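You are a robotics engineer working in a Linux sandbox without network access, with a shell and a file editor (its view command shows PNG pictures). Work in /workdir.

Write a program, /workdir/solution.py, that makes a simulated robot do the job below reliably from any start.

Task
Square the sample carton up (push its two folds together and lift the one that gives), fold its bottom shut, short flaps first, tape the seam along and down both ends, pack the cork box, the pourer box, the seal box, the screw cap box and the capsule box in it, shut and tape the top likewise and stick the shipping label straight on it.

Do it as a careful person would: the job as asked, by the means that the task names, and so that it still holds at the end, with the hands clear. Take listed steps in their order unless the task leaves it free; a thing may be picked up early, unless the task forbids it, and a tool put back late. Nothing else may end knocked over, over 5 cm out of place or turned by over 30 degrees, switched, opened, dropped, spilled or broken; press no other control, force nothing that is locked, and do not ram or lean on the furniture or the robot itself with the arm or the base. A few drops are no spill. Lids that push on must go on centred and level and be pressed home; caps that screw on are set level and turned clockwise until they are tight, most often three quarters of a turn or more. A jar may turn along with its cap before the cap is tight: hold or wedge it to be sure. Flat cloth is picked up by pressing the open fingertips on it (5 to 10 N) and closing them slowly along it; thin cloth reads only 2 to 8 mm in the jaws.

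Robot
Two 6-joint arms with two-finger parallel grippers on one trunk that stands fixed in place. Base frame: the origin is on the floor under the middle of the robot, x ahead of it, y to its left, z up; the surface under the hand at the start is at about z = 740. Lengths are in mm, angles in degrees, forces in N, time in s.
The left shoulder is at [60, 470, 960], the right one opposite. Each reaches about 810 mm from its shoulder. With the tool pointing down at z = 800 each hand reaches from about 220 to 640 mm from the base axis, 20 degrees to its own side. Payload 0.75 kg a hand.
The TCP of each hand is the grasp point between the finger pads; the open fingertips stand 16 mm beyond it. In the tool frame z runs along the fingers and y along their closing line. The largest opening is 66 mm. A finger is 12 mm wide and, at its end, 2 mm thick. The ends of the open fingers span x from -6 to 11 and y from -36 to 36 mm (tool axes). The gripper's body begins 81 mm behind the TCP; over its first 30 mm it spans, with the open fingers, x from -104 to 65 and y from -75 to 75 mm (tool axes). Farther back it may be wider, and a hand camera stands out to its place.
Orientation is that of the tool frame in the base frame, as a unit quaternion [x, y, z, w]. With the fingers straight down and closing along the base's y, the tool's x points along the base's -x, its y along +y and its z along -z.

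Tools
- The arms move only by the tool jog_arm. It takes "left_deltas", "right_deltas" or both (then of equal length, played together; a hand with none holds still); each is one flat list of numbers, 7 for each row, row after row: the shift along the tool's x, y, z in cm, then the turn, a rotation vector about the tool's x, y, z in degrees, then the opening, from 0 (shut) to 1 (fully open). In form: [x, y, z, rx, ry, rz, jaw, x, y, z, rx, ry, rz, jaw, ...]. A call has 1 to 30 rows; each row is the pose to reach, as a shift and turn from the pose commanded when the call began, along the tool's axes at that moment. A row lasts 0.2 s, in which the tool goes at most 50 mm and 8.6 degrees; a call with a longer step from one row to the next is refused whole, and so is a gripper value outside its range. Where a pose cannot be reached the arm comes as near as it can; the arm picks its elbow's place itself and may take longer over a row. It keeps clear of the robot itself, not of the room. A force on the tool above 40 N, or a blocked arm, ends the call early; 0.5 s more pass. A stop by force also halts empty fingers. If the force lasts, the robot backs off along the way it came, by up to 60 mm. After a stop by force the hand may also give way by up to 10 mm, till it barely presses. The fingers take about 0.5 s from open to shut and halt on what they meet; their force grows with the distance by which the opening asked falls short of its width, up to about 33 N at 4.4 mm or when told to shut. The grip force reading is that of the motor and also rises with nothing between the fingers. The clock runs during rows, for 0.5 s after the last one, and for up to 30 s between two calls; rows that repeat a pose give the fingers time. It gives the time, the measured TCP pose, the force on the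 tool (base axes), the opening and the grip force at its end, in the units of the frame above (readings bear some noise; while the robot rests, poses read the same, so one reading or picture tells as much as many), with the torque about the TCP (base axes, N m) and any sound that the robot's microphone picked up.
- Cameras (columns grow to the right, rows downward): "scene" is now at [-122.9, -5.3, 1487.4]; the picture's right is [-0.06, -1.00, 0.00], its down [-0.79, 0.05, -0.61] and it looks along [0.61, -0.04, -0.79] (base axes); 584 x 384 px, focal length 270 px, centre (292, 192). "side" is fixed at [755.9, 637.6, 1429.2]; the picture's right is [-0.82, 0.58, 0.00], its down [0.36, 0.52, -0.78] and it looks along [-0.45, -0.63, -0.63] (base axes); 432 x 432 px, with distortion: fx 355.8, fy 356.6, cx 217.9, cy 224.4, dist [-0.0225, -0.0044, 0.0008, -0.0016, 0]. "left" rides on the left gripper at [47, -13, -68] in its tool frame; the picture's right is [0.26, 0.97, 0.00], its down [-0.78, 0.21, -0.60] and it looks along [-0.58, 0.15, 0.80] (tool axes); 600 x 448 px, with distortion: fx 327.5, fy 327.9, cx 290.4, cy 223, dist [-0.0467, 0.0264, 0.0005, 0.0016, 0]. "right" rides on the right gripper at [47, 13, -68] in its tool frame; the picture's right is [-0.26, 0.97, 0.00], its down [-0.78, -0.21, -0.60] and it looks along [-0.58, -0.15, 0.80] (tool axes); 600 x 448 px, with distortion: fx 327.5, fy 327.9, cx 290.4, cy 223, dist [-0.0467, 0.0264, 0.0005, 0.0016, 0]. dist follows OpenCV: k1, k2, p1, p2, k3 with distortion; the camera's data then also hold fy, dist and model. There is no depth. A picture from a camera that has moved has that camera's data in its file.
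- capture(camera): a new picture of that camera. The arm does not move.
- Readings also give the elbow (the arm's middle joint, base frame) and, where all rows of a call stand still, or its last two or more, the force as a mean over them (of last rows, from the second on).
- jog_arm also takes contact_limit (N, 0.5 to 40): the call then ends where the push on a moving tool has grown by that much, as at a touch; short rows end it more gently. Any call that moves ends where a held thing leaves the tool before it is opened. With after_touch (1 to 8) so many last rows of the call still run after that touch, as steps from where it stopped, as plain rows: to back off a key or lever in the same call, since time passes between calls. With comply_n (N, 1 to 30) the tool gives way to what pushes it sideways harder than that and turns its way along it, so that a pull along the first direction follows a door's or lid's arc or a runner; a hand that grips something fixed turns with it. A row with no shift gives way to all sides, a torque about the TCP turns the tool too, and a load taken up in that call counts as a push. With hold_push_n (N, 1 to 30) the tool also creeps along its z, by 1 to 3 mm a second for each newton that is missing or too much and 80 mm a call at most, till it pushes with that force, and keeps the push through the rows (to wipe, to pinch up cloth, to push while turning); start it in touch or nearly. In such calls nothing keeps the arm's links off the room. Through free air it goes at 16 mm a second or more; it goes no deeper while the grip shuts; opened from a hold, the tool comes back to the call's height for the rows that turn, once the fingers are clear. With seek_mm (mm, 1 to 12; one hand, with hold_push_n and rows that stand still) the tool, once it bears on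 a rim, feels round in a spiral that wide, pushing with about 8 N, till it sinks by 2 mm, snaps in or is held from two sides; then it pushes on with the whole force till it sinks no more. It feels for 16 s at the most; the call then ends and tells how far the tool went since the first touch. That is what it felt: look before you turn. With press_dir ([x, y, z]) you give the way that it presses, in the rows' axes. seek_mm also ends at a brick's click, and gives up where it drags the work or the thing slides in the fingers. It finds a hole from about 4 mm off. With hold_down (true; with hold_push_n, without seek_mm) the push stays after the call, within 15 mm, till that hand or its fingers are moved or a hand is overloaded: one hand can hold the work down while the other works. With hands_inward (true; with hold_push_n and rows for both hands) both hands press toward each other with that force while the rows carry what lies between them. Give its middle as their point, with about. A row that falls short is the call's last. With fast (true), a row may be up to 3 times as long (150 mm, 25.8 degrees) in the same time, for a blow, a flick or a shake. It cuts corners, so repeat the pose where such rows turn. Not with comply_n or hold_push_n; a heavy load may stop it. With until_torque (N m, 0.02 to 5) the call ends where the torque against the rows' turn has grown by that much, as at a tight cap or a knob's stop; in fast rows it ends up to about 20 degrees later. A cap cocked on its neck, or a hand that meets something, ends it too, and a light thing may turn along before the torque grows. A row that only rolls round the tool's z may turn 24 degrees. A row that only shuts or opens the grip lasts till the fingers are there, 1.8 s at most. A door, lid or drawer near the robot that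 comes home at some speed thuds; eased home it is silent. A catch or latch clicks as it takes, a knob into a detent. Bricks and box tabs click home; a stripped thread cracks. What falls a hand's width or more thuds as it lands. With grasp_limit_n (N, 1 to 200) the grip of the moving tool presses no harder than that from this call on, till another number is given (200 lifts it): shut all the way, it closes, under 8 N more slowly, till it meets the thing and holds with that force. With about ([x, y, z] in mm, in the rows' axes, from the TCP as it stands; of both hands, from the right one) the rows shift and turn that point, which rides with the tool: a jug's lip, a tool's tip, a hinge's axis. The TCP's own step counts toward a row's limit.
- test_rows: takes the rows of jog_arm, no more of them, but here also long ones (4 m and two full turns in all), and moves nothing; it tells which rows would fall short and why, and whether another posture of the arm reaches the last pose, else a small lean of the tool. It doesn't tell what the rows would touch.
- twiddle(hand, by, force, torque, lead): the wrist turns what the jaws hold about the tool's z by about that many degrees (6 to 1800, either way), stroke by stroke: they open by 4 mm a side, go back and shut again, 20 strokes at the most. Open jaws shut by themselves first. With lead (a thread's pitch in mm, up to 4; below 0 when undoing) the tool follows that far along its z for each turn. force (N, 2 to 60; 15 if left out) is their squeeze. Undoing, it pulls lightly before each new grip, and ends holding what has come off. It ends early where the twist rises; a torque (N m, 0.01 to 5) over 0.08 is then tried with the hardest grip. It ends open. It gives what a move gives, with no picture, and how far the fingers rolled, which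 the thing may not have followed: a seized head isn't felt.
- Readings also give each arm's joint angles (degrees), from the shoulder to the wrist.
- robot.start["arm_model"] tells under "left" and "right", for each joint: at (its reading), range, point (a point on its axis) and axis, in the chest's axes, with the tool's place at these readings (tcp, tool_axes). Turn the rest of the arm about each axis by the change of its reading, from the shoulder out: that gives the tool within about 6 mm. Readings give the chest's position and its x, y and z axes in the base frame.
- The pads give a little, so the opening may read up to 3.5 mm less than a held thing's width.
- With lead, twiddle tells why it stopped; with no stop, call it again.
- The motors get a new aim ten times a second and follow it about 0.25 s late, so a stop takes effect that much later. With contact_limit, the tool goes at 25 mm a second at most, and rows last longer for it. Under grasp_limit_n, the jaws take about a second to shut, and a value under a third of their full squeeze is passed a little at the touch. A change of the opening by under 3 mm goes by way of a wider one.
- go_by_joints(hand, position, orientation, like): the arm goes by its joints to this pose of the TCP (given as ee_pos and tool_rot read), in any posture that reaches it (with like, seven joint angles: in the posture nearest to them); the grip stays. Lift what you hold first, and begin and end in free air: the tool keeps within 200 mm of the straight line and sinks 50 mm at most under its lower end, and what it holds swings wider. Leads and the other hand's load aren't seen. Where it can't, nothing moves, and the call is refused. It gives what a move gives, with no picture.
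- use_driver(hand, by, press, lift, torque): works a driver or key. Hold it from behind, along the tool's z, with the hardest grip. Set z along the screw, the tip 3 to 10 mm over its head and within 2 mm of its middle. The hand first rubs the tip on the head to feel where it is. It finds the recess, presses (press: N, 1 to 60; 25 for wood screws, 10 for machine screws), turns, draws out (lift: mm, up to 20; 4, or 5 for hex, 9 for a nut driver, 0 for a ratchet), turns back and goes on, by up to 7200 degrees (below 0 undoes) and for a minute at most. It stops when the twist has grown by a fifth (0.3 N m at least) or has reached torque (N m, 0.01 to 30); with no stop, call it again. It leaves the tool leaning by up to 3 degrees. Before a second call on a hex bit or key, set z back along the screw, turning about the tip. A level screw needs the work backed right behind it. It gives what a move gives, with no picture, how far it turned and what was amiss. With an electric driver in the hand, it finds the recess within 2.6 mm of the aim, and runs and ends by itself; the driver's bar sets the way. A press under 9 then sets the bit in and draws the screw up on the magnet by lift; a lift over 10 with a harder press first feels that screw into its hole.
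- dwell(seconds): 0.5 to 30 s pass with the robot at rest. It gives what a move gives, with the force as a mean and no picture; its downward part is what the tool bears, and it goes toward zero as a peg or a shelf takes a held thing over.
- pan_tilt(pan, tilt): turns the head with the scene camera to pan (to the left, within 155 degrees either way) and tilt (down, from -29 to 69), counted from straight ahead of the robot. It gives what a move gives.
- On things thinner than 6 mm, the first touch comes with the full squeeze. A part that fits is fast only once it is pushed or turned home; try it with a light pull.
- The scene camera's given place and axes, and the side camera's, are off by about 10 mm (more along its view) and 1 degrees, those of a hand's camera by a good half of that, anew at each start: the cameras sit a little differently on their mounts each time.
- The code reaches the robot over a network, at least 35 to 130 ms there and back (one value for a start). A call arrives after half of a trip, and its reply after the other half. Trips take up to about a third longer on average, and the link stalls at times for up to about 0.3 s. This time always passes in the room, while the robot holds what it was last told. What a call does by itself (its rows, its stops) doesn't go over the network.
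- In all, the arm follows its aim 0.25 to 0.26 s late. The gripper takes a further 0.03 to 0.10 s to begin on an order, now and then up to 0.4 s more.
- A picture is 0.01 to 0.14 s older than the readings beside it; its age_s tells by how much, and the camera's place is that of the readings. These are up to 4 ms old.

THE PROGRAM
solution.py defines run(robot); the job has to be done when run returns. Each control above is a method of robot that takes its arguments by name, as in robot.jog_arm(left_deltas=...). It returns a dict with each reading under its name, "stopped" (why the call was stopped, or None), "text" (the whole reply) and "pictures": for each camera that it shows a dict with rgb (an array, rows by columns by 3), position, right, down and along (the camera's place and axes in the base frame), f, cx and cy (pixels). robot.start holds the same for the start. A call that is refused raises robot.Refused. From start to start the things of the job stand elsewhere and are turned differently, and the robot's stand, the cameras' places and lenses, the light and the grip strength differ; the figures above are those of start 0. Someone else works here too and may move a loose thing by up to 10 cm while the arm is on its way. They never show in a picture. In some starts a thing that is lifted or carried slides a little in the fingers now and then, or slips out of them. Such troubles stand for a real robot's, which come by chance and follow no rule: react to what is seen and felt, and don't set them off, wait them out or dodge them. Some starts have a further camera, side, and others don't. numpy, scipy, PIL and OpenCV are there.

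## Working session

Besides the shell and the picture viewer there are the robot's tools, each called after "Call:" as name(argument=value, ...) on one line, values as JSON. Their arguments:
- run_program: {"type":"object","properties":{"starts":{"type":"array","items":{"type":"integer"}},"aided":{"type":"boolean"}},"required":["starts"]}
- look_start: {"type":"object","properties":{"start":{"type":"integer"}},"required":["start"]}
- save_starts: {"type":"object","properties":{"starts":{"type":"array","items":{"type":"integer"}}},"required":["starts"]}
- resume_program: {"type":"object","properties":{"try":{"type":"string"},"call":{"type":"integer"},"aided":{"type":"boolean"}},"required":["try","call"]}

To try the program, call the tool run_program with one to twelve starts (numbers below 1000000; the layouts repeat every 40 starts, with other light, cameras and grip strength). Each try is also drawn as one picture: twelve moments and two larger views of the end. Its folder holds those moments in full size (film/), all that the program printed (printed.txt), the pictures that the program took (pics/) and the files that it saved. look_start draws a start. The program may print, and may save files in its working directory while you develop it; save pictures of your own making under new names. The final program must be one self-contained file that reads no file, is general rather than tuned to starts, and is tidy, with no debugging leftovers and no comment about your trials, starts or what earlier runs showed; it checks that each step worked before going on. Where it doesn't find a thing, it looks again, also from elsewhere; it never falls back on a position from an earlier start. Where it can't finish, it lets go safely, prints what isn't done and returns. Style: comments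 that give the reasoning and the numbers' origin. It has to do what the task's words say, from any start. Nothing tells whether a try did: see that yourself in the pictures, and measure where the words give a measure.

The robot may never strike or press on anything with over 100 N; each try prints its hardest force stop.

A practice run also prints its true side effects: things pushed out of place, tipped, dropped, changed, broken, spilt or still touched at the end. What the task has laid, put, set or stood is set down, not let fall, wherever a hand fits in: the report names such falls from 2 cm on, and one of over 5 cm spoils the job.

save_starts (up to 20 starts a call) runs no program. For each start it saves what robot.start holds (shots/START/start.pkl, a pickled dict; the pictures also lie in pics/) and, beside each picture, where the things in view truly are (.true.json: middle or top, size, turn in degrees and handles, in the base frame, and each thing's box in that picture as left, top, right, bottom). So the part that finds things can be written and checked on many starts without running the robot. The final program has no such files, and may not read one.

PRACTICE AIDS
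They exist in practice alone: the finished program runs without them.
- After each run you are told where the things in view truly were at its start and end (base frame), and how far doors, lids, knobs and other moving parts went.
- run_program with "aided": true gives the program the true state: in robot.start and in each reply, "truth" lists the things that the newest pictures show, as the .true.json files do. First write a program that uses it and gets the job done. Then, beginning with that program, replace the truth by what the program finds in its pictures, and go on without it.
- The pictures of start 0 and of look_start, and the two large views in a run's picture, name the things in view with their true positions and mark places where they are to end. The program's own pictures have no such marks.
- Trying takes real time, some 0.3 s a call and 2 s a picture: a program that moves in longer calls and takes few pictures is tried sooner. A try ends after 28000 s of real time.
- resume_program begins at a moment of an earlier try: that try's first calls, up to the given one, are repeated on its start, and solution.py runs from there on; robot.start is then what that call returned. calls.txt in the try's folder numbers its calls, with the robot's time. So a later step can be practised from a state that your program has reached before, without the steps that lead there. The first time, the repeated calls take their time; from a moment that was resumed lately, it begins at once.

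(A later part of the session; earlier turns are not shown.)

Call:
run_program(starts=[200,201,202,203,204,205,206,207,208,209])

```text
start 200: the program ran to its end; ended at 1081 s after 582 calls; force stops 0; side effects: none; picture: runs/107_start200/film.png
truly, at the start (base frame, mm): sample carton middle [426.0, -107.0, 742.0], turned -108.0 degrees; cork box middle [229.0, 158.0, 759.0], turned 21.0 degrees; sample carton inside top [383.0, -93.0, 828.0], turned -108.0 degrees; pourer box middle [383.0, 354.0, 760.0], turned -151.0 degrees; seal box middle [417.0, 112.0, 757.0], turned 176.0 degrees; screw cap box middle [248.0, 298.0, 758.0], turned -143.0 degrees; capsule box middle [383.0, 199.0, 760.0], turned -72.0 degrees; shipping label middle [536.0, 148.0, 815.0], turned -63.0 degrees; red tape gun middle [417.0, -508.0, 769.0], turned 29.0 degrees; sample carton right top flap middle [449.0, -329.0, 745.0], turned to -0.0 degrees (shut 90.0, open 0.0); sample carton right wall middle [363.0, -302.0, 745.0], turned to 2.0 degrees (shut 90.0, open 0.0); sample carton back top flap middle [463.0, -297.0, 752.0], turned to 0.0 degrees (shut 90.0, open 0.0); sample carton back wall middle [374.0, -269.0, 752.0], turned to 178.0 degrees (shut 90.0, open 0.0); sample carton right bottom flap middle [278.0, -275.0, 745.0], turned to -0.0 degrees (shut 90.0, open 0.0); label feeder middle [559.0, 160.0, 777.0], turned -63.0 degrees; sample carton back bottom flap middle [285.0, -240.0, 752.0], turned to 0.0 degrees (shut 90.0, open 0.0)
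truly, at the end (base frame, mm): sample carton middle [460.0, -138.0, 792.0], turned -49.0 degrees; cork box middle [428.0, -236.0, 766.0], turned 129.0 degrees; pourer box middle [432.0, -241.0, 805.0], turned 129.0 degrees; seal box middle [389.0, -123.0, 764.0], turned -51.0 degrees; screw cap box middle [337.0, -176.0, 765.0], turned -52.0 degrees; capsule box middle [343.0, -179.0, 803.0], turned 129.0 degrees; shipping label middle [431.0, -165.0, 845.0], turned -139.0 degrees; red tape gun middle [422.0, -507.0, 769.0], turned 28.0 degrees; clamp disc middle [275.0, 815.0, 750.0], turned -90.0 degrees
truly, parts that move: sample carton right top flap turns from 90 (shut) to 0 (open) degrees: -0 at the start, -0 to 98.4 on the way, 90 at the end; sample carton right wall turns from 90 (shut) to 0 (open) degrees: 2 at the start, 2 to 129.1 on the way, 89.8 at the end; sample carton back top flap turns from 90 (shut) to 0 (open) degrees: 0 at the start, -2.1 to 90.3 on the way, 89.8 at the end; sample carton back wall turns from 90 (shut) to 0 (open) degrees: 178 at the start, 50.9 to 178 on the way, 90.2 at the end; sample carton right bottom flap turns from 90 (shut) to 0 (open) degrees: -0 at the start, -0 to 102.4 on the way, 89.7 at the end; sample carton back bottom flap turns from 90 (shut) to 0 (open) degrees: 0 at the start, 0 to 90.3 on the way, 90 at the end; sample carton left bottom flap turns from 90 (shut) to 0 (open) degrees: 0 at the start, 0 to 104.4 on the way, 89.7 at the end; sample carton left wall turns from 90 (shut) to 0 (open) degrees: 2 at the start, 2 to 129.1 on the way, 89.8 at the end
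The carton is packed, taped and labelled.

start 201: the program ran to its end; ended at 1037 s after 572 calls; force stops 0; side effects: none; picture: runs/107_start201/film.png
truly, at the start (base frame, mm): sample carton middle [475.0, -61.0, 742.0], turned -86.0 degrees; cork box middle [451.0, 155.0, 759.0], turned 118.0 degrees; sample carton inside top [430.0, -65.0, 828.0], turned -86.0 degrees; pourer box middle [368.0, 367.0, 760.0], turned -169.0 degrees; seal box middle [632.0, 276.0, 757.0], turned -147.0 degrees; screw cap box middle [333.0, 200.0, 758.0], turned 109.0 degrees; capsule box middle [486.0, 304.0, 760.0], turned -149.0 degrees; shipping label middle [590.0, 128.0, 815.0], turned -84.0 degrees; sample carton left bottom flap middle [382.0, -33.0, 749.0], turned to 0.0 degrees (shut 90.0, open 0.0); sample carton front bottom flap middle [381.0, -68.0, 742.0], turned to 0.0 degrees (shut 90.0, open 0.0); label feeder middle [616.0, 131.0, 777.0], turned -84.0 degrees; sample carton left wall middle [472.0, -26.0, 749.0], turned to 2.0 degrees (shut 90.0, open 0.0); sample carton back bottom flap middle [393.0, -237.0, 752.0], turned to 0.0 degrees (shut 90.0, open 0.0); sample carton right bottom flap middle [399.0, -272.0, 745.0], turned to -0.0 degrees (shut 90.0, open 0.0); sample carton back wall middle [487.0, -231.0, 752.0], turned to 178.0 degrees (shut 90.0, open 0.0); sample carton left top flap middle [562.0, -20.0, 749.0], turned to 0.0 degrees (shut 90.0, open 0.0)
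truly, at the end (base frame, mm): sample carton middle [456.0, -141.0, 792.0], turned -51.0 degrees; cork box middle [421.0, -240.0, 766.0], turned 127.0 degrees; sample carton inside top [388.0, -196.0, 748.0], turned -51.0 degrees; pourer box middle [429.0, -250.0, 805.0], turned 127.0 degrees; seal box middle [392.0, -125.0, 764.0], turned -54.0 degrees; screw cap box middle [334.0, -175.0, 765.0], turned -53.0 degrees; capsule box middle [337.0, -168.0, 803.0], turned 127.0 degrees; shipping label middle [418.0, -167.0, 845.0], turned -141.0 degrees
truly, parts that move: sample carton left bottom flap turns from 90 (shut) to 0 (open) degrees: 0 at the start, 0 to 115 on the way, 89.7 at the end; sample carton front bottom flap turns from 90 (shut) to 0 (open) degrees: 0 at the start, 0 to 90.3 on the way, 90 at the end; sample carton left wall turns from 90 (shut) to 0 (open) degrees: 2 at the start, 2 to 132.4 on the way, 89.9 at the end; sample carton back bottom flap turns from 90 (shut) to 0 (open) degrees: 0 at the start, 0 to 90.3 on the way, 90 at the end; sample carton right bottom flap turns from 90 (shut) to 0 (open) degrees: -0 at the start, -0 to 97.8 on the way, 89.7 at the end; sample carton back wall turns from 90 (shut) to 0 (open) degrees: 178 at the start, 47.6 to 178 on the way, 90.1 at the end; sample carton left top flap turns from 90 (shut) to 0 (open) degrees: 0 at the start, 0 to 99.9 on the way, 90 at the end; sample carton right wall turns from 90 (shut) to 0 (open) degrees: 2 at the start, 2 to 132.4 on the way, 89.9 at the end
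The carton is packed, taped and labelled.

start 202: the program crashed; ended at 415 s after 220 calls; force stops 0; side effects: none; picture: runs/107_start202/film.png
truly, at the start (base frame, mm): sample carton middle [495.0, -115.0, 742.0], turned -90.0 degrees; cork box middle [376.0, 81.0, 759.0], turned -18.0 degrees; sample carton inside top [450.0, -115.0, 828.0], turned -90.0 degrees; pourer box middle [470.0, 100.0, 760.0], turned -93.0 degrees; seal box middle [549.0, 61.0, 757.0], turned -179.0 degrees; screw cap box middle [409.0, 294.0, 758.0], turned -121.0 degrees; capsule box middle [617.0, 254.0, 760.0], turned 72.0 degrees; shipping label middle [655.0, 110.0, 815.0], turned -90.0 degrees; sample carton left bottom flap middle [405.0, -80.0, 749.0], turned to 0.0 degrees (shut 90.0, open 0.0); sample carton front bottom flap middle [401.0, -115.0, 742.0], turned to 0.0 degrees (shut 90.0, open 0.0); sample carton left wall middle [495.0, -80.0, 749.0], turned to 2.0 degrees (shut 90.0, open 0.0); sample carton back bottom flap middle [401.0, -285.0, 752.0], turned to 0.0 degrees (shut 90.0, open 0.0); sample carton right bottom flap middle [405.0, -320.0, 745.0], turned to -0.0 degrees (shut 90.0, open 0.0); sample carton back wall middle [495.0, -285.0, 752.0], turned to 178.0 degrees (shut 90.0, open 0.0); sample carton left top flap middle [585.0, -80.0, 749.0], turned to 0.0 degrees (shut 90.0, open 0.0); label feeder middle [681.0, 110.0, 777.0], turned -90.0 degrees
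truly, at the end (base frame, mm): sample carton middle [309.0, -143.0, 876.0], turned -91.0 degrees; cork box middle [518.0, 319.0, 759.0], turned -60.0 degrees; sample carton inside top [396.0, -144.0, 921.0], turned -91.0 degrees; pourer box middle [476.0, 393.0, 760.0], turned -151.0 degrees; seal box middle [481.0, 195.0, 757.0], turned -152.0 degrees; screw cap box middle [409.0, 294.0, 758.0], turned -121.0 degrees; capsule box middle [710.0, 229.0, 760.0], turned 67.0 degrees; shipping label middle [655.0, 110.0, 815.0], turned -90.0 degrees; sample carton back bottom flap middle [449.0, -145.0, 954.0], turned to 51.5 degrees (shut 90.0, open 0.0); sample carton left bottom flap middle [397.0, -66.0, 925.0], turned to 87.2 degrees (shut 90.0, open 0.0); sample carton front bottom flap middle [340.0, -143.0, 958.0], turned to 44.8 degrees (shut 90.0, open 0.0); sample carton right bottom flap middle [395.0, -223.0, 925.0], turned to 87.6 degrees (shut 90.0, open 0.0); sample carton left wall middle [398.0, -22.0, 876.0], turned to 89.6 degrees (shut 90.0, open 0.0); sample carton back wall middle [483.0, -146.0, 876.0], turned to 90.4 degrees (shut 90.0, open 0.0); sample carton right wall middle [395.0, -266.0, 876.0], turned to 89.6 degrees (shut 90.0, open 0.0); sample carton left top flap middle [398.0, -22.0, 787.0], turned to 0.0 degrees (shut 90.0, open 0.0)
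truly, parts that move: sample carton left bottom flap turns from 90 (shut) to 0 (open) degrees: 0 at the start, 0 to 110.9 on the way, 87.2 at the end; sample carton front bottom flap turns from 90 (shut) to 0 (open) degrees: 0 at the start, 0 to 89 on the way, 44.8 at the end; sample carton left wall turns from 90 (shut) to 0 (open) degrees: 2 at the start, 2 to 130.8 on the way, 89.6 at the end; sample carton back bottom flap turns from 90 (shut) to 0 (open) degrees: 0 at the start, 0 to 90.3 on the way, 51.5 at the end; sample carton right bottom flap turns from 90 (shut) to 0 (open) degrees: -0 at the start, -0 to 99 on the way, 87.6 at the end; sample carton back wall turns from 90 (shut) to 0 (open) degrees: 178 at the start, 49.2 to 178 on the way, 90.4 at the end; sample carton left top flap turns from 90 (shut) to 0 (open) degrees: 0 at the start, 0 to 0 on the way, 0 at the end; sample carton front top flap turns from 90 (shut) to 0 (open) degrees: 0 at the start, 0 to 0 on the way, 0 at the end
aceback (most recent call last):
  File "<frozen runpy>", line 203, in _run_module_as_main
  File "<frozen runpy>", line 88, in _run_code
  File "solution.py", line 2729, in run
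    step()
    ~~~~^^
  File "solution.py", line 2647, in close_bottom
    self.move_carton(self.to_taping)
    ~~~~~~~~~~~~~~~~^^^^^^^^^^^^^^^^
  File "solution.py", line 2643, in move_carton
    self.persist(once)
    ~~~~~~~~~~~~^^^^^^
  File "solution.py", line 2606, in persist
    return step()
  File "solution.py", line 2639, in once
    self.clear()
    ~~~~~~~~~~^^
  File "solution.py", line 1599, in clear
    self.stage(max(names, key=lambda name: min(6, self.best_grip("left", name, self.where[name], ANY_GRIP,
    ~~~~~~~~~~^^^^^^^^^^^^^^^^^^^^^^^^^^^^^^^^^^^^^^^^^^^^^^^^^^^^^^^^^^^^^^^^^^^^^^^^^^^^^^^^^^^^^^^^^^^^
                                                                 self.room([name]))[0]) + self.where[name][1] / 1e3))
                                                                 ^^^^^^^^^^^^^^^^^^^^^^^^^^^^^^^^^^^^^^^^^^^^^^^^^^^^
  File "solution.py", line 1573, in stage
    self.tow(name)
    ~~~~~~~~^^^^^^
  File "solution.py", line 1529, in tow
    h, by, *style = self.choose(f"draw the {name} box nearer", options, rate, 8)
                    ~~~~~~~~~~~^^^^^^^^^^^^^^^^^^^^^^^^^^^^^^^^^^^^^^^^^^^^^^^^^
  File "solution.py", line 567, in choose
    top, option = best_of(options, rate, enough)
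                  ~~~~~~~^^^^^^^^^^^^^^^^^^^^^^^
  File "solution.py", line 497, in best_of
    value = rate(option, top)
  File "solution.py", line 1524, in rate
    return least(min(min(map(others.distance, outlines)), self.inside_table(outlines[-1])), floor, checks)
  File "solution.py", line 509, in least
    value = min(value, check())
                       ~~~~~^^
  File "solution.py", line 1522, in <lambda>
    pressing = lambda: self.guard_gap(h, self.command(h, ik(h, way(*option)[1]), 0, -4 * UP), hand_points(0)) - 4
                                         ~~~~~~~~~~~~^^^^^^^^^^^^^^^^^^^^^^^^^^^^^^^^^^^^^^^
  File "solution.py", line 277, in command
    borne = sag(h, q) + give(h, q, weight * UP, at)
            ~~~^^^^^^
  File "solution.py", line 213, in sag
    T, P, A = fk(hand, q, True)
              ~~^^^^^^^^^^^^^^^
  File "solution.py", line 135, in fk
    R1 = rz(q[0])
            ~^^^
TypeError: 'NoneType' object is not subscriptable

start 203: the program ran to its end; ended at 1181 s after 636 calls; force stops 0; side effects: none; picture: runs/107_start203/film.png
truly, at the start (base frame, mm): sample carton middle [389.0, -192.0, 742.0], turned -68.0 degrees; cork box middle [312.0, 63.0, 759.0], turned 86.0 degrees; sample carton inside top [348.0, -209.0, 828.0], turned -68.0 degrees; pourer box middle [350.0, 294.0, 760.0], turned 130.0 degrees; seal box middle [489.0, 4.0, 757.0], turned -28.0 degrees; screw cap box middle [392.0, 87.0, 758.0], turned -80.0 degrees; capsule box middle [491.0, 125.0, 760.0], turned -27.0 degrees; shipping label middle [590.0, 54.0, 815.0], turned -92.0 degrees; sample carton left bottom flap middle [292.0, -193.0, 749.0], turned to 0.0 degrees (shut 90.0, open 0.0); sample carton left wall middle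 [375.0, -159.0, 749.0], turned to 2.0 degrees (shut 90.0, open 0.0); sample carton front bottom flap middle [302.0, -227.0, 742.0], turned to 0.0 degrees (shut 90.0, open 0.0); sample carton left top flap middle [459.0, -125.0, 749.0], turned to 0.0 degrees (shut 90.0, open 0.0); sample carton back bottom flap middle [367.0, -384.0, 752.0], turned to 0.0 degrees (shut 90.0, open 0.0); sample carton back wall middle [454.0, -349.0, 752.0], turned to 178.0 degrees (shut 90.0, open 0.0); sample carton front top flap middle [476.0, -156.0, 742.0], turned to 0.0 degrees (shut 90.0, open 0.0); sample carton back top flap middle [540.0, -313.0, 752.0], turned to 0.0 degrees (shut 90.0, open 0.0)
truly, at the end (base frame, mm): sample carton middle [457.0, -151.0, 792.0], turned -50.0 degrees; cork box middle [430.0, -262.0, 766.0], turned -53.0 degrees; sample carton inside top [391.0, -207.0, 748.0], turned -50.0 degrees; pourer box middle [428.0, -267.0, 805.0], turned -50.0 degrees; seal box middle [394.0, -131.0, 764.0], turned -53.0 degrees; screw cap box middle [341.0, -189.0, 765.0], turned 131.0 degrees; capsule box middle [336.0, -184.0, 803.0], turned -49.0 degrees; shipping label middle [419.0, -182.0, 845.0], turned -140.0 degrees; clamp disc middle [375.0, 765.0, 750.0], turned -90.0 degrees
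truly, parts that move: sample carton left bottom flap turns from 90 (shut) to 0 (open) degrees: 0 at the start, 0 to 103.5 on the way, 89.7 at the end; sample carton left wall turns from 90 (shut) to 0 (open) degrees: 2 at the start, 2 to 129 on the way, 89.7 at the end; sample carton front bottom flap turns from 90 (shut) to 0 (open) degrees: 0 at the start, 0 to 90.3 on the way, 90 at the end; sample carton left top flap turns from 90 (shut) to 0 (open) degrees: 0 at the start, 0 to 99.8 on the way, 90 at the end; sample carton back bottom flap turns from 90 (shut) to 0 (open) degrees: 0 at the start, 0 to 90.3 on the way, 90 at the end; sample carton back wall turns from 90 (shut) to 0 (open) degrees: 178 at the start, 51 to 178 on the way, 90.3 at the end; sample carton front top flap turns from 90 (shut) to 0 (open) degrees: 0 at the start, -0.1 to 90.3 on the way, 90.2 at the end; sample carton back top flap turns from 90 (shut) to 0 (open) degrees: 0 at the start, -1.5 to 90.3 on the way, 89.8 at the end
The carton is packed, taped and labelled.

start 204: the program ran to its end; ended at 1330 s after 748 calls; force stops 1, the hardest at 40 N; side effects: none; picture: runs/107_start204/film.png
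truly, at the start (base frame, mm): sample carton middle [377.0, -104.0, 742.0], turned -76.0 degrees; cork box middle [427.0, 298.0, 759.0], turned 98.0 degrees; sample carton inside top [334.0, -115.0, 828.0], turned -76.0 degrees; pourer box middle [342.0, 101.0, 760.0], turned -147.0 degrees; seal box middle [472.0, 136.0, 757.0], turned 113.0 degrees; screw cap box middle [327.0, 324.0, 758.0], turned 132.0 degrees; capsule box middle [506.0, 286.0, 760.0], turned -97.0 degrees; shipping label middle [631.0, 201.0, 815.0], turned -98.0 degrees; sample carton left bottom flap middle [281.0, -92.0, 749.0], turned to 0.0 degrees (shut 90.0, open 0.0); sample carton front bottom flap middle [286.0, -127.0, 742.0], turned to 0.0 degrees (shut 90.0, open 0.0); sample carton left wall middle [368.0, -70.0, 749.0], turned to 2.0 degrees (shut 90.0, open 0.0); sample carton left top flap middle [456.0, -48.0, 749.0], turned to 0.0 degrees (shut 90.0, open 0.0); sample carton back bottom flap middle [328.0, -292.0, 752.0], turned to 0.0 degrees (shut 90.0, open 0.0); label feeder middle [657.0, 197.0, 777.0], turned -98.0 degrees; sample carton front top flap middle [468.0, -81.0, 742.0], turned to 0.0 degrees (shut 90.0, open 0.0); sample carton back wall middle [419.0, -269.0, 752.0], turned to 178.0 degrees (shut 90.0, open 0.0)
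truly, at the end (base frame, mm): sample carton middle [465.0, -140.0, 792.0], turned -46.0 degrees; cork box middle [446.0, -248.0, 766.0], turned -44.0 degrees; sample carton inside top [403.0, -201.0, 748.0], turned -46.0 degrees; pourer box middle [448.0, -246.0, 805.0], turned -45.0 degrees; seal box middle [411.0, -130.0, 764.0], turned -50.0 degrees; screw cap box middle [343.0, -184.0, 765.0], turned -44.0 degrees; capsule box middle [354.0, -185.0, 803.0], turned 136.0 degrees; shipping label middle [631.0, 201.0, 815.0], turned -98.0 degrees
truly, parts that move: sample carton left bottom flap turns from 90 (shut) to 0 (open) degrees: 0 at the start, 0 to 101.7 on the way, 89.7 at the end; sample carton front bottom flap turns from 90 (shut) to 0 (open) degrees: 0 at the start, 0 to 90.3 on the way, 90 at the end; sample carton left wall turns from 90 (shut) to 0 (open) degrees: 2 at the start, 2 to 127.1 on the way, 89.8 at the end; sample carton left top flap turns from 90 (shut) to 0 (open) degrees: 0 at the start, 0 to 99.9 on the way, 87.5 at the end; sample carton back bottom flap turns from 90 (shut) to 0 (open) degrees: 0 at the start, -0.1 to 90.3 on the way, 90 at the end; sample carton front top flap turns from 90 (shut) to 0 (open) degrees: 0 at the start, 0 to 90.3 on the way, 52.3 at the end; sample carton back wall turns from 90 (shut) to 0 (open) degrees: 178 at the start, 52.9 to 178 on the way, 90.2 at the end; sample carton right bottom flap turns from 90 (shut) to 0 (open) degrees: -0 at the start, -0 to 98.1 on the way, 89.7 at the end
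Trying again, as the right hand cannot reach [ 640. -439.  943.].
Trying again, as the gun handle is nowhere to be seen.
Going on, although the gun handle is nowhere to be seen.
Trying again, as the tape gun does not lie ready.
Trying again, as the gun handle is nowhere to be seen.
Going on, although the gun handle is nowhere to be seen.
Trying again, as the tape gun does not lie ready.
Trying again, as the gun handle is nowhere to be seen.
Going on, although the gun handle is nowhere to be seen.
Trying again, as the tape gun does not lie ready.
Trying again, as the gun handle is nowhere to be seen.
Going on, although the gun handle is nowhere to be seen.
Stopped, as the tape gun does not lie ready. Not done: tape the top, stick the label on.

start 205: the program ran to its end; ended at 1092 s after 584 calls; force stops 0; side effects: none; picture: runs/107_start205/film.png
truly, at the start (base frame, mm): sample carton middle [426.0, -79.0, 742.0], turned -113.0 degrees; cork box middle [396.0, 318.0, 759.0], turned 100.0 degrees; sample carton inside top [385.0, -61.0, 828.0], turned -113.0 degrees; pourer box middle [448.0, 119.0, 760.0], turned 86.0 degrees; seal box middle [500.0, 359.0, 757.0], turned 16.0 degrees; screw cap box middle [288.0, 216.0, 758.0], turned 95.0 degrees; capsule box middle [309.0, 105.0, 760.0], turned -153.0 degrees; shipping label middle [542.0, 199.0, 815.0], turned -74.0 degrees; sample carton left bottom flap middle [357.0, -11.0, 749.0], turned to 0.0 degrees (shut 90.0, open 0.0); sample carton front bottom flap middle [340.0, -42.0, 742.0], turned to 0.0 degrees (shut 90.0, open 0.0); sample carton back bottom flap middle [273.0, -198.0, 752.0], turned to 0.0 degrees (shut 90.0, open 0.0); sample carton left wall middle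 [440.0, -46.0, 749.0], turned to 2.0 degrees (shut 90.0, open 0.0); label feeder middle [567.0, 207.0, 777.0], turned -74.0 degrees; sample carton right bottom flap middle [263.0, -232.0, 745.0], turned to -0.0 degrees (shut 90.0, open 0.0); sample carton back wall middle [359.0, -235.0, 752.0], turned to 178.0 degrees (shut 90.0, open 0.0); sample carton right wall middle [345.0, -267.0, 745.0], turned to 2.0 degrees (shut 90.0, open 0.0)
truly, at the end (base frame, mm): cork box middle [411.0, -223.0, 766.0], turned -47.0 degrees; sample carton inside top [369.0, -179.0, 748.0], turned -47.0 degrees; pourer box middle [412.0, -226.0, 805.0], turned -47.0 degrees; seal box middle [364.0, -107.0, 764.0], turned -47.0 degrees; screw cap box middle [316.0, -162.0, 765.0], turned -47.0 degrees; capsule box middle [319.0, -159.0, 803.0], turned 133.0 degrees; shipping label middle [402.0, -145.0, 845.0], turned -137.0 degrees
truly, parts that move: sample carton left bottom flap turns from 90 (shut) to 0 (open) degrees: 0 at the start, 0 to 108.1 on the way, 89.7 at the end; sample carton front bottom flap turns from 90 (shut) to 0 (open) degrees: 0 at the start, 0 to 90.3 on the way, 90 at the end; sample carton back bottom flap turns from 90 (shut) to 0 (open) degrees: 0 at the start, 0 to 90.3 on the way, 90 at the end; sample carton left wall turns from 90 (shut) to 0 (open) degrees: 2 at the start, 2 to 129.9 on the way, 89.7 at the end; sample carton right bottom flap turns from 90 (shut) to 0 (open) degrees: -0 at the start, -0 to 102.9 on the way, 89.7 at the end; sample carton back wall turns from 90 (shut) to 0 (open) degrees: 178 at the start, 50.1 to 178 on the way, 90.3 at the end; sample carton right wall turns from 90 (shut) to 0 (open) degrees: 2 at the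 start, 2 to 129.9 on the way, 89.7 at the end; sample carton left top flap turns from 90 (shut) to 0 (open) degrees: 0 at the start, 0 to 99.7 on the way, 89.9 at the end
The carton is packed, taped and labelled.

start 206: the program ran to its end; ended at 1208 s after 625 calls; force stops 0; side effects: none; picture: runs/107_start206/film.png
truly, at the start (base frame, mm): sample carton middle [325.0, -168.0, 742.0], turned -76.0 degrees; cork box middle [306.0, 231.0, 759.0], turned -143.0 degrees; sample carton inside top [282.0, -179.0, 828.0], turned -76.0 degrees; pourer box middle [448.0, 234.0, 760.0], turned 20.0 degrees; seal box middle [475.0, 49.0, 757.0], turned 179.0 degrees; screw cap box middle [334.0, 42.0, 758.0], turned -80.0 degrees; capsule box middle [430.0, 141.0, 760.0], turned -19.0 degrees; shipping label middle [589.0, 25.0, 815.0], turned -63.0 degrees; sample carton left wall middle [317.0, -134.0, 749.0], turned to 2.0 degrees (shut 90.0, open 0.0); sample carton left top flap middle [404.0, -113.0, 749.0], turned to 0.0 degrees (shut 90.0, open 0.0); sample carton front top flap middle [416.0, -146.0, 742.0], turned to 0.0 degrees (shut 90.0, open 0.0); sample carton back wall middle [365.0, -334.0, 752.0], turned to 178.0 degrees (shut 90.0, open 0.0); sample carton back top flap middle [456.0, -312.0, 752.0], turned to 0.0 degrees (shut 90.0, open 0.0); sample carton left bottom flap middle [230.0, -155.0, 749.0], turned to 0.0 degrees (shut 90.0, open 0.0); sample carton front bottom flap middle [234.0, -190.0, 742.0], turned to 0.0 degrees (shut 90.0, open 0.0); sample carton back bottom flap middle [274.0, -355.0, 752.0], turned to 0.0 degrees (shut 90.0, open 0.0)
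truly, at the end (base frame, mm): sample carton middle [448.0, -132.0, 792.0], turned -50.0 degrees; cork box middle [417.0, -227.0, 766.0], turned 132.0 degrees; sample carton inside top [381.0, -187.0, 748.0], turned -50.0 degrees; pourer box middle [423.0, -233.0, 805.0], turned -48.0 degrees; seal box middle [377.0, -118.0, 764.0], turned 132.0 degrees; screw cap box middle [335.0, -170.0, 765.0], turned 133.0 degrees; capsule box middle [329.0, -162.0, 803.0], turned 133.0 degrees; shipping label middle [417.0, -156.0, 845.0], turned -140.0 degrees; red tape gun middle [414.0, -649.0, 769.0], turned 4.0 degrees; clamp disc middle [325.0, 715.0, 750.0], turned -90.0 degrees
truly, parts that move: sample carton left wall turns from 90 (shut) to 0 (open) degrees: 2 at the start, 2 to 126.9 on the way, 89.5 at the end; sample carton left top flap turns from 90 (shut) to 0 (open) degrees: 0 at the start, 0 to 99.7 on the way, 89.9 at the end; sample carton front top flap turns from 90 (shut) to 0 (open) degrees: 0 at the start, 0 to 90.3 on the way, 90.2 at the end; sample carton back wall turns from 90 (shut) to 0 (open) degrees: 178 at the start, 53.1 to 178 on the way, 90.5 at the end; sample carton back top flap turns from 90 (shut) to 0 (open) degrees: 0 at the start, -0.9 to 90.3 on the way, 89.7 at the end; sample carton left bottom flap turns from 90 (shut) to 0 (open) degrees: 0 at the start, 0 to 107.1 on the way, 89.7 at the end; sample carton front bottom flap turns from 90 (shut) to 0 (open) degrees: 0 at the start, -0.5 to 90.3 on the way, 90 at the end; sample carton back bottom flap turns from 90 (shut) to 0 (open) degrees: 0 at the start, -0.8 to 90.3 on the way, 90 at the end
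The carton is packed, taped and labelled.

start 207: the program ran to its end; ended at 1303 s after 689 calls; force stops 0; side effects: none; picture: runs/107_start207/film.png
truly, at the start (base frame, mm): sample carton middle [383.0, -165.0, 742.0], turned -80.0 degrees; cork box middle [324.0, 66.0, 759.0], turned -50.0 degrees; sample carton inside top [339.0, -173.0, 828.0], turned -80.0 degrees; pourer box middle [422.0, 51.0, 760.0], turned 82.0 degrees; seal box middle [515.0, 146.0, 757.0], turned 107.0 degrees; screw cap box middle [355.0, 187.0, 758.0], turned -43.0 degrees; capsule box middle [357.0, 274.0, 760.0], turned 179.0 degrees; shipping label middle [639.0, 82.0, 815.0], turned -91.0 degrees; sample carton left bottom flap middle [288.0, -146.0, 749.0], turned to 0.0 degrees (shut 90.0, open 0.0); sample carton left wall middle [377.0, -131.0, 749.0], turned to 2.0 degrees (shut 90.0, open 0.0); sample carton front bottom flap middle [290.0, -181.0, 742.0], turned to 0.0 degrees (shut 90.0, open 0.0); sample carton left top flap middle [465.0, -116.0, 749.0], turned to 0.0 degrees (shut 90.0, open 0.0); sample carton front top flap middle [475.0, -150.0, 742.0], turned to 0.0 degrees (shut 90.0, open 0.0); sample carton back bottom flap middle [318.0, -348.0, 752.0], turned to 0.0 degrees (shut 90.0, open 0.0); sample carton back wall middle [411.0, -333.0, 752.0], turned to 178.0 degrees (shut 90.0, open 0.0); label feeder middle [665.0, 82.0, 777.0], turned -91.0 degrees
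truly, at the end (base frame, mm): sample carton middle [440.0, -137.0, 792.0], turned -50.0 degrees; cork box middle [418.0, -244.0, 766.0], turned -50.0 degrees; sample carton inside top [373.0, -193.0, 748.0], turned -50.0 degrees; pourer box middle [415.0, -245.0, 805.0], turned -49.0 degrees; seal box middle [371.0, -125.0, 764.0], turned -49.0 degrees; screw cap box middle [316.0, -172.0, 765.0], turned -49.0 degrees; capsule box middle [320.0, -168.0, 803.0], turned 130.0 degrees; shipping label middle [407.0, -163.0, 845.0], turned -140.0 degrees; clamp disc middle [375.0, 815.0, 750.0], turned -90.0 degrees; red tape gun middle [488.0, -572.0, 769.0], turned -4.0 degrees
truly, parts that move: sample carton left bottom flap turns from 90 (shut) to 0 (open) degrees: 0 at the start, 0 to 101.9 on the way, 89.7 at the end; sample carton left wall turns from 90 (shut) to 0 (open) degrees: 2 at the start, 2 to 129.2 on the way, 89.8 at the end; sample carton front bottom flap turns from 90 (shut) to 0 (open) degrees: 0 at the start, 0 to 90.3 on the way, 90 at the end; sample carton left top flap turns from 90 (shut) to 0 (open) degrees: 0 at the start, 0 to 100 on the way, 89.9 at the end; sample carton front top flap turns from 90 (shut) to 0 (open) degrees: 0 at the start, 0 to 90.3 on the way, 90.2 at the end; sample carton back bottom flap turns from 90 (shut) to 0 (open) degrees: 0 at the start, 0 to 90.3 on the way, 90 at the end; sample carton back wall turns from 90 (shut) to 0 (open) degrees: 178 at the start, 50.8 to 178 on the way, 90.2 at the end; sample carton right bottom flap turns from 90 (shut) to 0 (open) degrees: -0 at the start, -0 to 96 on the way, 89.7 at the end
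Trying again, as the gun does not give.
Trying again, as the right arm met something on its way: stopped in row 28 (right hand): the held thing left the tool; the commanded pose is now the measured one.
The carton is packed, taped and labelled.

start 208: the program ran to its end; ended at 1099 s after 587 calls; force stops 0; side effects: none; picture: runs/107_start208/film.png
truly, at the start (base frame, mm): sample carton middle [445.0, -165.0, 742.0], turned -90.0 degrees; cork box middle [326.0, 32.0, 759.0], turned -162.0 degrees; sample carton inside top [400.0, -165.0, 828.0], turned -90.0 degrees; pourer box middle [420.0, 50.0, 760.0], turned -93.0 degrees; seal box middle [342.0, 160.0, 757.0], turned -141.0 degrees; screw cap box middle [372.0, 253.0, 758.0], turned -11.0 degrees; capsule box middle [498.0, 204.0, 760.0], turned -21.0 degrees; shipping label middle [605.0, 60.0, 815.0], turned -90.0 degrees; sample carton left bottom flap middle [355.0, -130.0, 749.0], turned to 0.0 degrees (shut 90.0, open 0.0); sample carton front bottom flap middle [351.0, -165.0, 742.0], turned to 0.0 degrees (shut 90.0, open 0.0); sample carton left wall middle [445.0, -130.0, 749.0], turned to 2.0 degrees (shut 90.0, open 0.0); sample carton left top flap middle [535.0, -130.0, 749.0], turned to 0.0 degrees (shut 90.0, open 0.0); sample carton front top flap middle [539.0, -165.0, 742.0], turned to 0.0 degrees (shut 90.0, open 0.0); sample carton back bottom flap middle [351.0, -335.0, 752.0], turned to 0.0 degrees (shut 90.0, open 0.0); sample carton back wall middle [445.0, -335.0, 752.0], turned to 178.0 degrees (shut 90.0, open 0.0); sample carton right bottom flap middle [355.0, -370.0, 745.0], turned to -0.0 degrees (shut 90.0, open 0.0)
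truly, at the end (base frame, mm): sample carton middle [440.0, -107.0, 792.0], turned -45.0 degrees; cork box middle [417.0, -208.0, 766.0], turned -44.0 degrees; sample carton inside top [379.0, -168.0, 748.0], turned -45.0 degrees; pourer box middle [420.0, -209.0, 805.0], turned -45.0 degrees; seal box middle [368.0, -99.0, 764.0], turned 135.0 degrees; screw cap box middle [322.0, -154.0, 765.0], turned 134.0 degrees; capsule box middle [322.0, -143.0, 803.0], turned -46.0 degrees; shipping label middle [411.0, -134.0, 845.0], turned -135.0 degrees; clamp disc middle [375.0, 765.0, 750.0], turned -90.0 degrees; red tape gun middle [481.0, -609.0, 769.0], turned 10.0 degrees
truly, parts that move: sample carton left bottom flap turns from 90 (shut) to 0 (open) degrees: 0 at the start, 0 to 101.9 on the way, 89.7 at the end; sample carton front bottom flap turns from 90 (shut) to 0 (open) degrees: 0 at the start, -0.5 to 90.3 on the way, 90 at the end; sample carton left wall turns from 90 (shut) to 0 (open) degrees: 2 at the start, 2 to 128.2 on the way, 89.5 at the end; sample carton left top flap turns from 90 (shut) to 0 (open) degrees: 0 at the start, -0.7 to 99.3 on the way, 90 at the end; sample carton front top flap turns from 90 (shut) to 0 (open) degrees: 0 at the start, 0 to 90.3 on the way, 90.3 at the end; sample carton back bottom flap turns from 90 (shut) to 0 (open) degrees: 0 at the start, -1.6 to 90.3 on the way, 90 at the end; sample carton back wall turns from 90 (shut) to 0 (open) degrees: 178 at the start, 51.8 to 178 on the way, 90.5 at the end; sample carton right bottom flap turns from 90 (shut) to 0 (open) degrees: -0 at the start, -0 to 101.7 on the way, 89.7 at the end
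The carton is packed, taped and labelled.

start 209: the program ran to its end; ended at 1135 s after 596 calls; force stops 0; side effects: none; picture: runs/107_start209/film.png
truly, at the start (base frame, mm): sample carton middle [354.0, -151.0, 742.0], turned -73.0 degrees; cork box middle [331.0, 31.0, 759.0], turned -10.0 degrees; sample carton inside top [312.0, -164.0, 828.0], turned -73.0 degrees; pourer box middle [524.0, 319.0, 760.0], turned -151.0 degrees; seal box middle [418.0, 279.0, 757.0], turned 115.0 degrees; screw cap box middle [318.0, 130.0, 758.0], turned 21.0 degrees; capsule box middle [312.0, 274.0, 760.0], turned -105.0 degrees; shipping label middle [582.0, 89.0, 815.0], turned -84.0 degrees; sample carton left wall middle [344.0, -117.0, 749.0], turned to 2.0 degrees (shut 90.0, open 0.0); sample carton left bottom flap middle [258.0, -144.0, 749.0], turned to 0.0 degrees (shut 90.0, open 0.0); sample carton left top flap middle [430.0, -91.0, 749.0], turned to 0.0 degrees (shut 90.0, open 0.0); sample carton front bottom flap middle [265.0, -178.0, 742.0], turned to 0.0 degrees (shut 90.0, open 0.0); sample carton front top flap middle [444.0, -124.0, 742.0], turned to 0.0 degrees (shut 90.0, open 0.0); sample carton back wall middle [404.0, -313.0, 752.0], turned to 178.0 degrees (shut 90.0, open 0.0); sample carton back bottom flap middle [314.0, -341.0, 752.0], turned to 0.0 degrees (shut 90.0, open 0.0); sample carton back top flap middle [494.0, -286.0, 752.0], turned to 0.0 degrees (shut 90.0, open 0.0)
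truly, at the end (base frame, mm): sample carton middle [444.0, -133.0, 792.0], turned -44.0 degrees; cork box middle [419.0, -231.0, 766.0], turned -44.0 degrees; sample carton inside top [384.0, -195.0, 748.0], turned -44.0 degrees; pourer box middle [429.0, -240.0, 805.0], turned 136.0 degrees; seal box middle [378.0, -126.0, 764.0], turned -43.0 degrees; screw cap box middle [333.0, -184.0, 765.0], turned -44.0 degrees; capsule box middle [334.0, -181.0, 803.0], turned 136.0 degrees; shipping label middle [413.0, -161.0, 845.0], turned -134.0 degrees; red tape gun middle [466.0, -528.0, 769.0], turned 19.0 degrees
truly, parts that move: sample carton left wall turns from 90 (shut) to 0 (open) degrees: 2 at the start, 2 to 126.6 on the way, 89.4 at the end; sample carton left bottom flap turns from 90 (shut) to 0 (open) degrees: 0 at the start, 0 to 100.5 on the way, 89.7 at the end; sample carton left top flap turns from 90 (shut) to 0 (open) degrees: 0 at the start, 0 to 99.8 on the way, 89.9 at the end; sample carton front bottom flap turns from 90 (shut) to 0 (open) degrees: 0 at the start, -0.5 to 90.3 on the way, 90 at the end; sample carton front top flap turns from 90 (shut) to 0 (open) degrees: 0 at the start, 0 to 90.3 on the way, 90.2 at the end; sample carton back wall turns from 90 (shut) to 0 (open) degrees: 178 at the start, 53.4 to 178 on the way, 90.6 at the end; sample carton back bottom flap turns from 90 (shut) to 0 (open) degrees: 0 at the start, -1.1 to 90.3 on the way, 90 at the end; sample carton back top flap turns from 90 (shut) to 0 (open) degrees: 0 at the start, -1.2 to 90.3 on the way, 89.8 at the end
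Trying again, as the table does not give.
The carton is packed, taped and labelled.
```

```bash
cd /workdir; cat src/pack.py; grep -n "stopped\|heard" runs/107_start204/calls.txt | tail -20 | cut -c1-220; sed -n 600,650p runs/107_start204/calls.txt | cut -c1-200
```

```text
from carry import *
from functools import cache

# ---- The small boxes ----

# The boxes stand on the short bottom flaps.
FLOOR = CARD + 3.5
BOX_WEIGHT = 1.0
# The jaws' rail is 152 mm wide and the carton 170, so the hand can only work near the seam's line: the boxes go lengthwise,
# two of them on others (78 and 76 mm high, under the 94 of the walls), and the hand rolls to set them off the middle.
# A slot: u of the box's middle; v of the edge that lands first; the side toward which the box lies from that edge; what it
# stands on; and the hand's tilt that mostly suits.
Slot = namedtuple("Slot", "u v side under tilt")
SLOTS = {"cork": Slot(56, -25, 1, None, 30), "pourer": Slot(61, -24, 1, "cork", 30), "seal": Slot(-51, 30, 1, None, 0),
         "screw cap": Slot(-50, -6, -1, None, 0), "capsule": Slot(-49, -7, -1, "screw cap", 0)}
# end: which way round; tilt along the box and lean across it; slack: how much wider than the box the jaws open.
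Grip = namedtuple("Grip", "end tilt lean slack", defaults=(0, 17))

def grips(tilts, leans=(0,)):
    return [Grip(end, tilt, lean, slack) for lean in leans for slack in ((17, 10) if lean == 0 else (20,)) for tilt in tilts for end in (0, 1)]

ANY_GRIP = grips((0, 15, -15, 30, -30, 42, -42, 52, -52), (0, 12, -12, 22, -22))

def grip_on_box(name, tilt, lean=0):
    """The TCP in the box's frame: across its width, 5 mm under its top, which leaves the most of the fingers' length free."""
    return pose([0, 0, BOXES[name][2] / 2 - 5 - abs(lean) / 4], rx(np.radians(lean)) @ aimed(0, 90 - tilt))

def jaw_for(name, slack):
    return min(1.0, (BOXES[name][1] + slack) / 66)

def pick_way(name, x, grip):
    T = on_table(x, BOXES[name][2] / 2) @ pose([0, 0, 0], yawed(180 * grip.end)) @ grip_on_box(name, grip.tilt, grip.lean)
    return [shifted(T, 55 * UP), shifted(T, 20 * UP), T]

def in_slot(C, name, roll, reverse):
    slot, (_, width, height) = SLOTS[name], BOXES[name]
    edge = C.T @ pose([slot.u, slot.v, FLOOR + (BOXES[slot.under][2] if slot.under else 0) - C.rim], rx(np.radians(slot.side * roll)))
    return edge @ pose([0, slot.side * width / 2, height / 2], yawed(180 * reverse))

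def slot_way(C, name, tilt, roll, reverse, lean):
    """From 3 mm over the slot up to above the flaps. On the way the hand leans toward its own end, which spares reach."""
    T = shifted(in_slot(C, name, roll, reverse) @ grip_on_box(name, tilt), 3 * UP)
    rise = TABLE + UPRIGHT + FLAP + 55 + lean / 2 - T[2, 3]
    leans = -lean * np.array([0, 0, 0, 0, 0.15, 0.35, 0.55, 0.8, 1])
    return [shifted(swung(T, T[:3, 3], C.v, a), z * UP - 1.6 * a * C.u) for z, a in zip(np.linspace(0, rise, 9), leans)]

class OutOfReach(Exception):
    """None of the grips asked for will do."""

class Packer(Carrier):
    def __init__(self, robot):
        super().__init__(robot)
        self.holding = {}  # hand -> the box in it and the way by which it was taken

    def slot_plan(self, name, C):
        """The reserve, the hand's tilt and its way into the box's slot. The walls are taken thick, so no point slips through them."""
        walls = [(C.hinge(k) @ pose([0, -25, FLAP - 100]), [LENGTH + 100, 50, 200]) for k in range(4)]
        room = Blocks(FIXED + walls + [(in_slot(C, n, 0, 0), BOXES[n]) for n in list(BOXES)[:list(BOXES).index(name)]])
        hand, best = hand_points(BOXES[name][1] + 8), (-2, None, None)
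        for tilt, reverse, lean, roll in product((0, 8, 26, 33, 40, -8), (0, 1), (0, 12, 24, 36), range(0, 33, 3)):
            way = slot_way(C, name, tilt, roll, reverse, lean)
            value = self.rate("left", way, hand, room, best[0] + 0.4)
            if value > best[0] + 0.4:
                box = skin([(inv(grip_on_box(name, tilt)), BOXES[name])], 35)
                value = min(value, *(room.distance(apply(T, box)) for T in way[1:]))
            if value > best[0] + 0.4:
                best = (value, tilt, way)
        return best

    def best_grip(self, h, name, x, options, room, enough=6):
        return best_of(options, lambda grip, floor: self.rate(h, pick_way(name, x, grip), hand_points(66 * jaw_for(name, grip.slack)), room, floor), enough)

    def check_hold(self, h, name):
        """The pads give by about 2 mm."""
        if abs(self.opening(h) - (BOXES[name][1] - 2)) > 5:
            raise Stuck(f"the {name} box is not in the jaws")

    def pick(self, h, name, options):
        """Take the box with one of these grips and return that; None if the box lies where none will do."""
        chosen = [None]

        def plan():
            value, chosen[0] = self.best_grip(h, name, self.where[name], options, self.room([name]))
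            self.note("pick " + name, chosen[0], value)
            if value < -1:
                raise OutOfReach
            jaws[h] = jaw_for(name, chosen[0].slack)
            return {h: pick_way(name, self.where[name], chosen[0])}

        try:
            jaws = {}
            way = self.approach(plan, jaws, lambda: on_table(self.where[name]), lambda views: self.follow(name, h, views))[h]
        except OutOfReach:
            return None
        self.lead(f"the way to the {name} box", **{h: way}, step=14)
        self.grip(**{h: 0.0}, hold=4)
        self.check_hold(h, name)
        self.held[h], self.load[h] = skin([(inv(grip_on_box(name, chosen[0].tilt)), BOXES[name])], 30), (BOX_WEIGHT, np.zeros(3))
        self.holding[h] = name, way
        del self.things[name]
        self.lead(f"the {name} box", **{h: way[0]}, step=20)
        return chosen[0]

    def release(self, h, name, way):
        """Lower the box along the way (given from its end), let go and come back."""
        self.go(h, way[-1])
        self.settle(h, tol=1.5)
        self.check_hold(h, name)
        self.watch("over")
        self.move(**{h: way[-2::-1]}, step=22)
        self.watch("down")
        self.held[h], self.load[h] = np.zeros((0, 3)), None
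        del self.holding[h]
        self.grip(**{h: jaw_for(name, 8)}, hold=2)
        self.lead(f"the {name} box", **{h: way[1:]}, step=30)

    def in_carton(self, name, view):
        """Whether the box's colour shows inside the carton's mouth."""
        P = apply(self.carton.T, corners(range(-115, 116, 5), range(-80, 81, 5), [0]))
        return np.isin(view.kinds_at(P), [KINDS.index(kind) for kind in BOX_COLOURS[name]]).sum() > 12

    def pack(self, name):
        """The hand has to hold the box at about the tilt that its slot needs; where it cannot, the box is first set aside."""
        for _ in range(4):
            _, tilt, way = self.slot_plan(name, self.carton)
            if not way:
                raise Stuck(f"the left hand cannot reach the {name} box's place")
            grip = self.pick("left", name, grips([tilt + off for off in (0, -6, 6, -12, 12)]))
            if grip:
                break
            self.stage(name)
        else:
            raise Stuck(f"the {name} box cannot be taken")
        C, dip = self.carton, BOXES[name][0] / 2 * sind(abs(grip.tilt - tilt))
        # The scene camera alone is less exact than what is known, but it tells if the carton has been moved.
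        if (self.spot_carton([self.view("scene")]) or 0) < 10:
            self.place(C)
        self.release("left", name, [shifted(self.carton.T @ inv(C.T) @ T, dip * UP) for T in way])
        if any(self.in_carton(name, view) for view in self.glance("left")):
            del self.where[name]
        else:
            self.retrieve(name)
        if name in self.where:
            raise Stuck(f"the {name} box has fallen beside the carton")

    def retrieve(self, name):
        """Look for a box that has left the hand: in the carton, and then on the table."""
        if self.carton and self.carton.rim == UPRIGHT and self.in_carton(name, self.peek("left", self.carton.at(0, 0, 0), faces=[0.55 * UP])):
            del self.where[name]
        else:
            self.seek(name, "left")

    def tow(self, name):
        """Where neither hand can grip a box, the shut fingertips press on it and draw it to where one can."""
        x, room, height = self.where[name], self.room([name]), BOXES[name][2]
        others = Blocks([block for other, blocks in self.things.items() if other != name for block in blocks])

        def way(h, by, azimuth, pitch, roll):
            # They press a little short of the box's middle; beside the platform, where they have no room there, near its far side.
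            top = np.r_[self.where[name][:2] + ([14, 0] if x[0] < 250 else -8 * unit(by)), TABLE + height + 3]
            R = aimed(heading(np.r_[x[:2], 0] - SHOULDER[h]) + azimuth, pitch, roll)
            return [tip_at(top + [*(f * by), z], R) for f, z in ((0, 40), (0, 0), (0.5, 0), (1, 0), (1, 40))]

        def rate(option, floor):
            h, by = option[:2]
            outlines = [skin(bulk(name, x + [*(f * by), 0]), 25) for f in (0.3, 0.65, 1)]
            pressing = lambda: self.guard_gap(h, self.command(h, ik(h, way(*option)[1]), 0, -4 * UP), hand_points(0)) - 4
            checks = [lambda: self.rate(h, way(*option), hand_points(0, 20), room, floor), pressing, lambda: reserves(tuple(by))]
            return least(min(min(map(others.distance, outlines)), self.inside_table(outlines[-1])), floor, checks)

        reserves = cache(lambda by: max(self.best_grip(h, name, x + [*by, 0], ANY_GRIP, room, 8)[0] for h in HANDS))
        options = [(h, far * yawed(a)[:2, 0], azimuth, pitch, roll) for far in (50, 90) for a in range(0, 360, 30) for h in HANDS
                   for pitch, azimuth, roll in product((55, 38, 78), (0, -25, 25), (0, 180, 90))]
        h, by, *style = self.choose(f"draw the {name} box nearer", options, rate, 8)
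        self.park(OTHER[h])
        stops = self.approach(lambda: {h: way(h, by, *style)}, {h: 0.0}, lambda: on_table([*self.where[name][:2], 0]), lambda views: self.follow(name, h, views))[h]
        # The pads grip the box better than the box grips the table: 4 N down makes about 2 N of drag.
        pull = np.r_[2 * unit(by), -4]
        self.lead(f"the {name} box", **{h: [stops[1], Stop(push=-4 * UP), Stop(push=pull), *stops[2:4], Stop(push=FREE), stops[4]]}, step=10)
        self.put(name, self.where[name] + [*by, 0])
        self.follow(name, h, self.glance(h))

    def free_spot(self, h, name, tilt):
        """Where this hand can set the box down, held at this tilt, so that the left hand can take it from there as it needs to.
        The left hand's spots are final, so they also lie off the ways of the carton and the hands."""
        room, final = self.room([name]), h == "left"
        later = self.room([name, "flat carton"], carton=self.packing.blocks()) if final else room
        taken = Blocks([block for other, blocks in self.things.items() if other != name for block in blocks])
        next_grips = grips([SLOTS[name].tilt] if final else [0, 20, -20])[:6 - 4 * final]

        def rate(option, floor):
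            x, own = option[0], bulk(name, option[0])
            outline = skin(own, 25)
            value = min(taken.distance(outline) - 12, self.inside_table(outline), Blocks(own).distance(self.keep_out) - 6 if final else 99)
            if value > max(floor, 0):
                value = min(value, self.best_grip(h, name, x, [option[1]], room)[0])
            if value > max(floor, 0):
                value = min(value, self.best_grip("left", name, x, next_grips, later, 10)[0])
            return value

        spots = sorted(product(range(200, 620, 20), range(100, 460, 20) if final else range(-100, 140, 20)),
                       key=lambda p: np.hypot(p[0] - 400, 1.5 * (p[1] - 400)) * final - p[1] * (not final))
        spots = [p for p in spots if min(taken.distance(np.array([[*p, TABLE + 10]])) - 33, self.inside_table(np.array(p)) - 21) > 0]
        return self.choose(f"set the {name} box aside", (((*p, yaw), Grip(0, tilt, 0, 8)) for p in spots for yaw in range(0, 360, 30)), rate, 9)

    def stage(self, name):
        """Set a box aside; where the left hand can't get it, the right one first hands it over by way of the table."""
        for _ in range(5):
            room = self.room([name])
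            values = {h: self.best_grip(h, name, self.where[name], ANY_GRIP, room)[0] for h in HANDS}
            h = "left" if values["left"] >= min(2, values["right"]) else "right"
            if values[h] < 0:
                self.tow(name)
                continue
            self.park(OTHER[h])
            grip = self.pick(h, name, ANY_GRIP)
            if grip:
                x, down = self.free_spot(h, name, grip.tilt)
                self.release(h, name, [shifted(T, (2.5 + abs(grip.lean) / 4) * UP) for T in pick_way(name, x, down)[::-1]])
                self.put(name, x)
                self.follow(name, h, self.glance(h))
                if h == "left":
                    return
                self.park(h)
        raise Stuck(f"the {name} box cannot be moved")

    def awkward(self, name):
        """Whether the box lies where the carton or the hands have to go, or where the left hand won't get it for packing."""
        later = self.room(["flat carton", *BOXES], carton=self.packing.blocks())
        return Blocks(self.things[name]).distance(self.keep_out) < 6 or self.best_grip("left", name, self.where[name], ANY_GRIP, later, 3)[0] < 3

    def clear(self):
        """Set aside the boxes that lie awkwardly, the easiest to take first."""
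        for _ in range(10):
            names = [name for name in BOXES if name in self.where and self.awkward(name)]
            if not names:
                return
            self.stage(max(names, key=lambda name: min(6, self.best_grip("left", name, self.where[name], ANY_GRIP, self.room([name]))[0]) + self.where[name][1] / 1e3))
        raise Stuck("there is no room for the boxes")
600 1101.9 s jog_arm
601 1102.9 s jog_arm
602 1103.0 s capture
603 1103.1 s capture
604 1107.9 s jog_arm
605 1109.4 s jog_arm
606 1109.5 s capture
607 1109.7 s capture
608 1112.7 s jog_arm
609 1115.1 s jog_arm
610 1117.2 s jog_arm
611 1123.8 s jog_arm
612 1127.9 s jog_arm
613 1128.0 s capture
614 1128.5 s capture
615 1131.7 s jog_arm
616 1131.8 s capture
617 1131.9 s capture
618 1133.7 s jog_arm
619 1133.8 s capture
620 1134.0 s capture
621 1136.0 s jog_arm
622 1136.2 s capture
623 1136.3 s capture
624 1138.4 s jog_arm
625 1138.4 s capture
626 1138.6 s capture
627 1142.0 s jog_arm
628 1142.1 s capture
629 1142.2 s capture
630 1144.0 s jog_arm
631 1144.1 s capture
632 1144.3 s capture
633 1147.1 s jog_arm
634 1149.5 s jog_arm
635 1150.9 s jog_arm
636 1156.0 s jog_arm
637 1156.1 s capture
638 1156.6 s capture
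639 1159.4 s jog_arm
640 1159.5 s capture
641 1159.6 s capture
642 1161.5 s jog_arm
643 1161.6 s capture
644 1161.7 s capture
645 1163.5 s jog_arm
646 1163.6 s capture
647 1163.8 s capture
648 1166.0 s jog_arm
649 1166.1 s capture
650 1166.4 s capture
```

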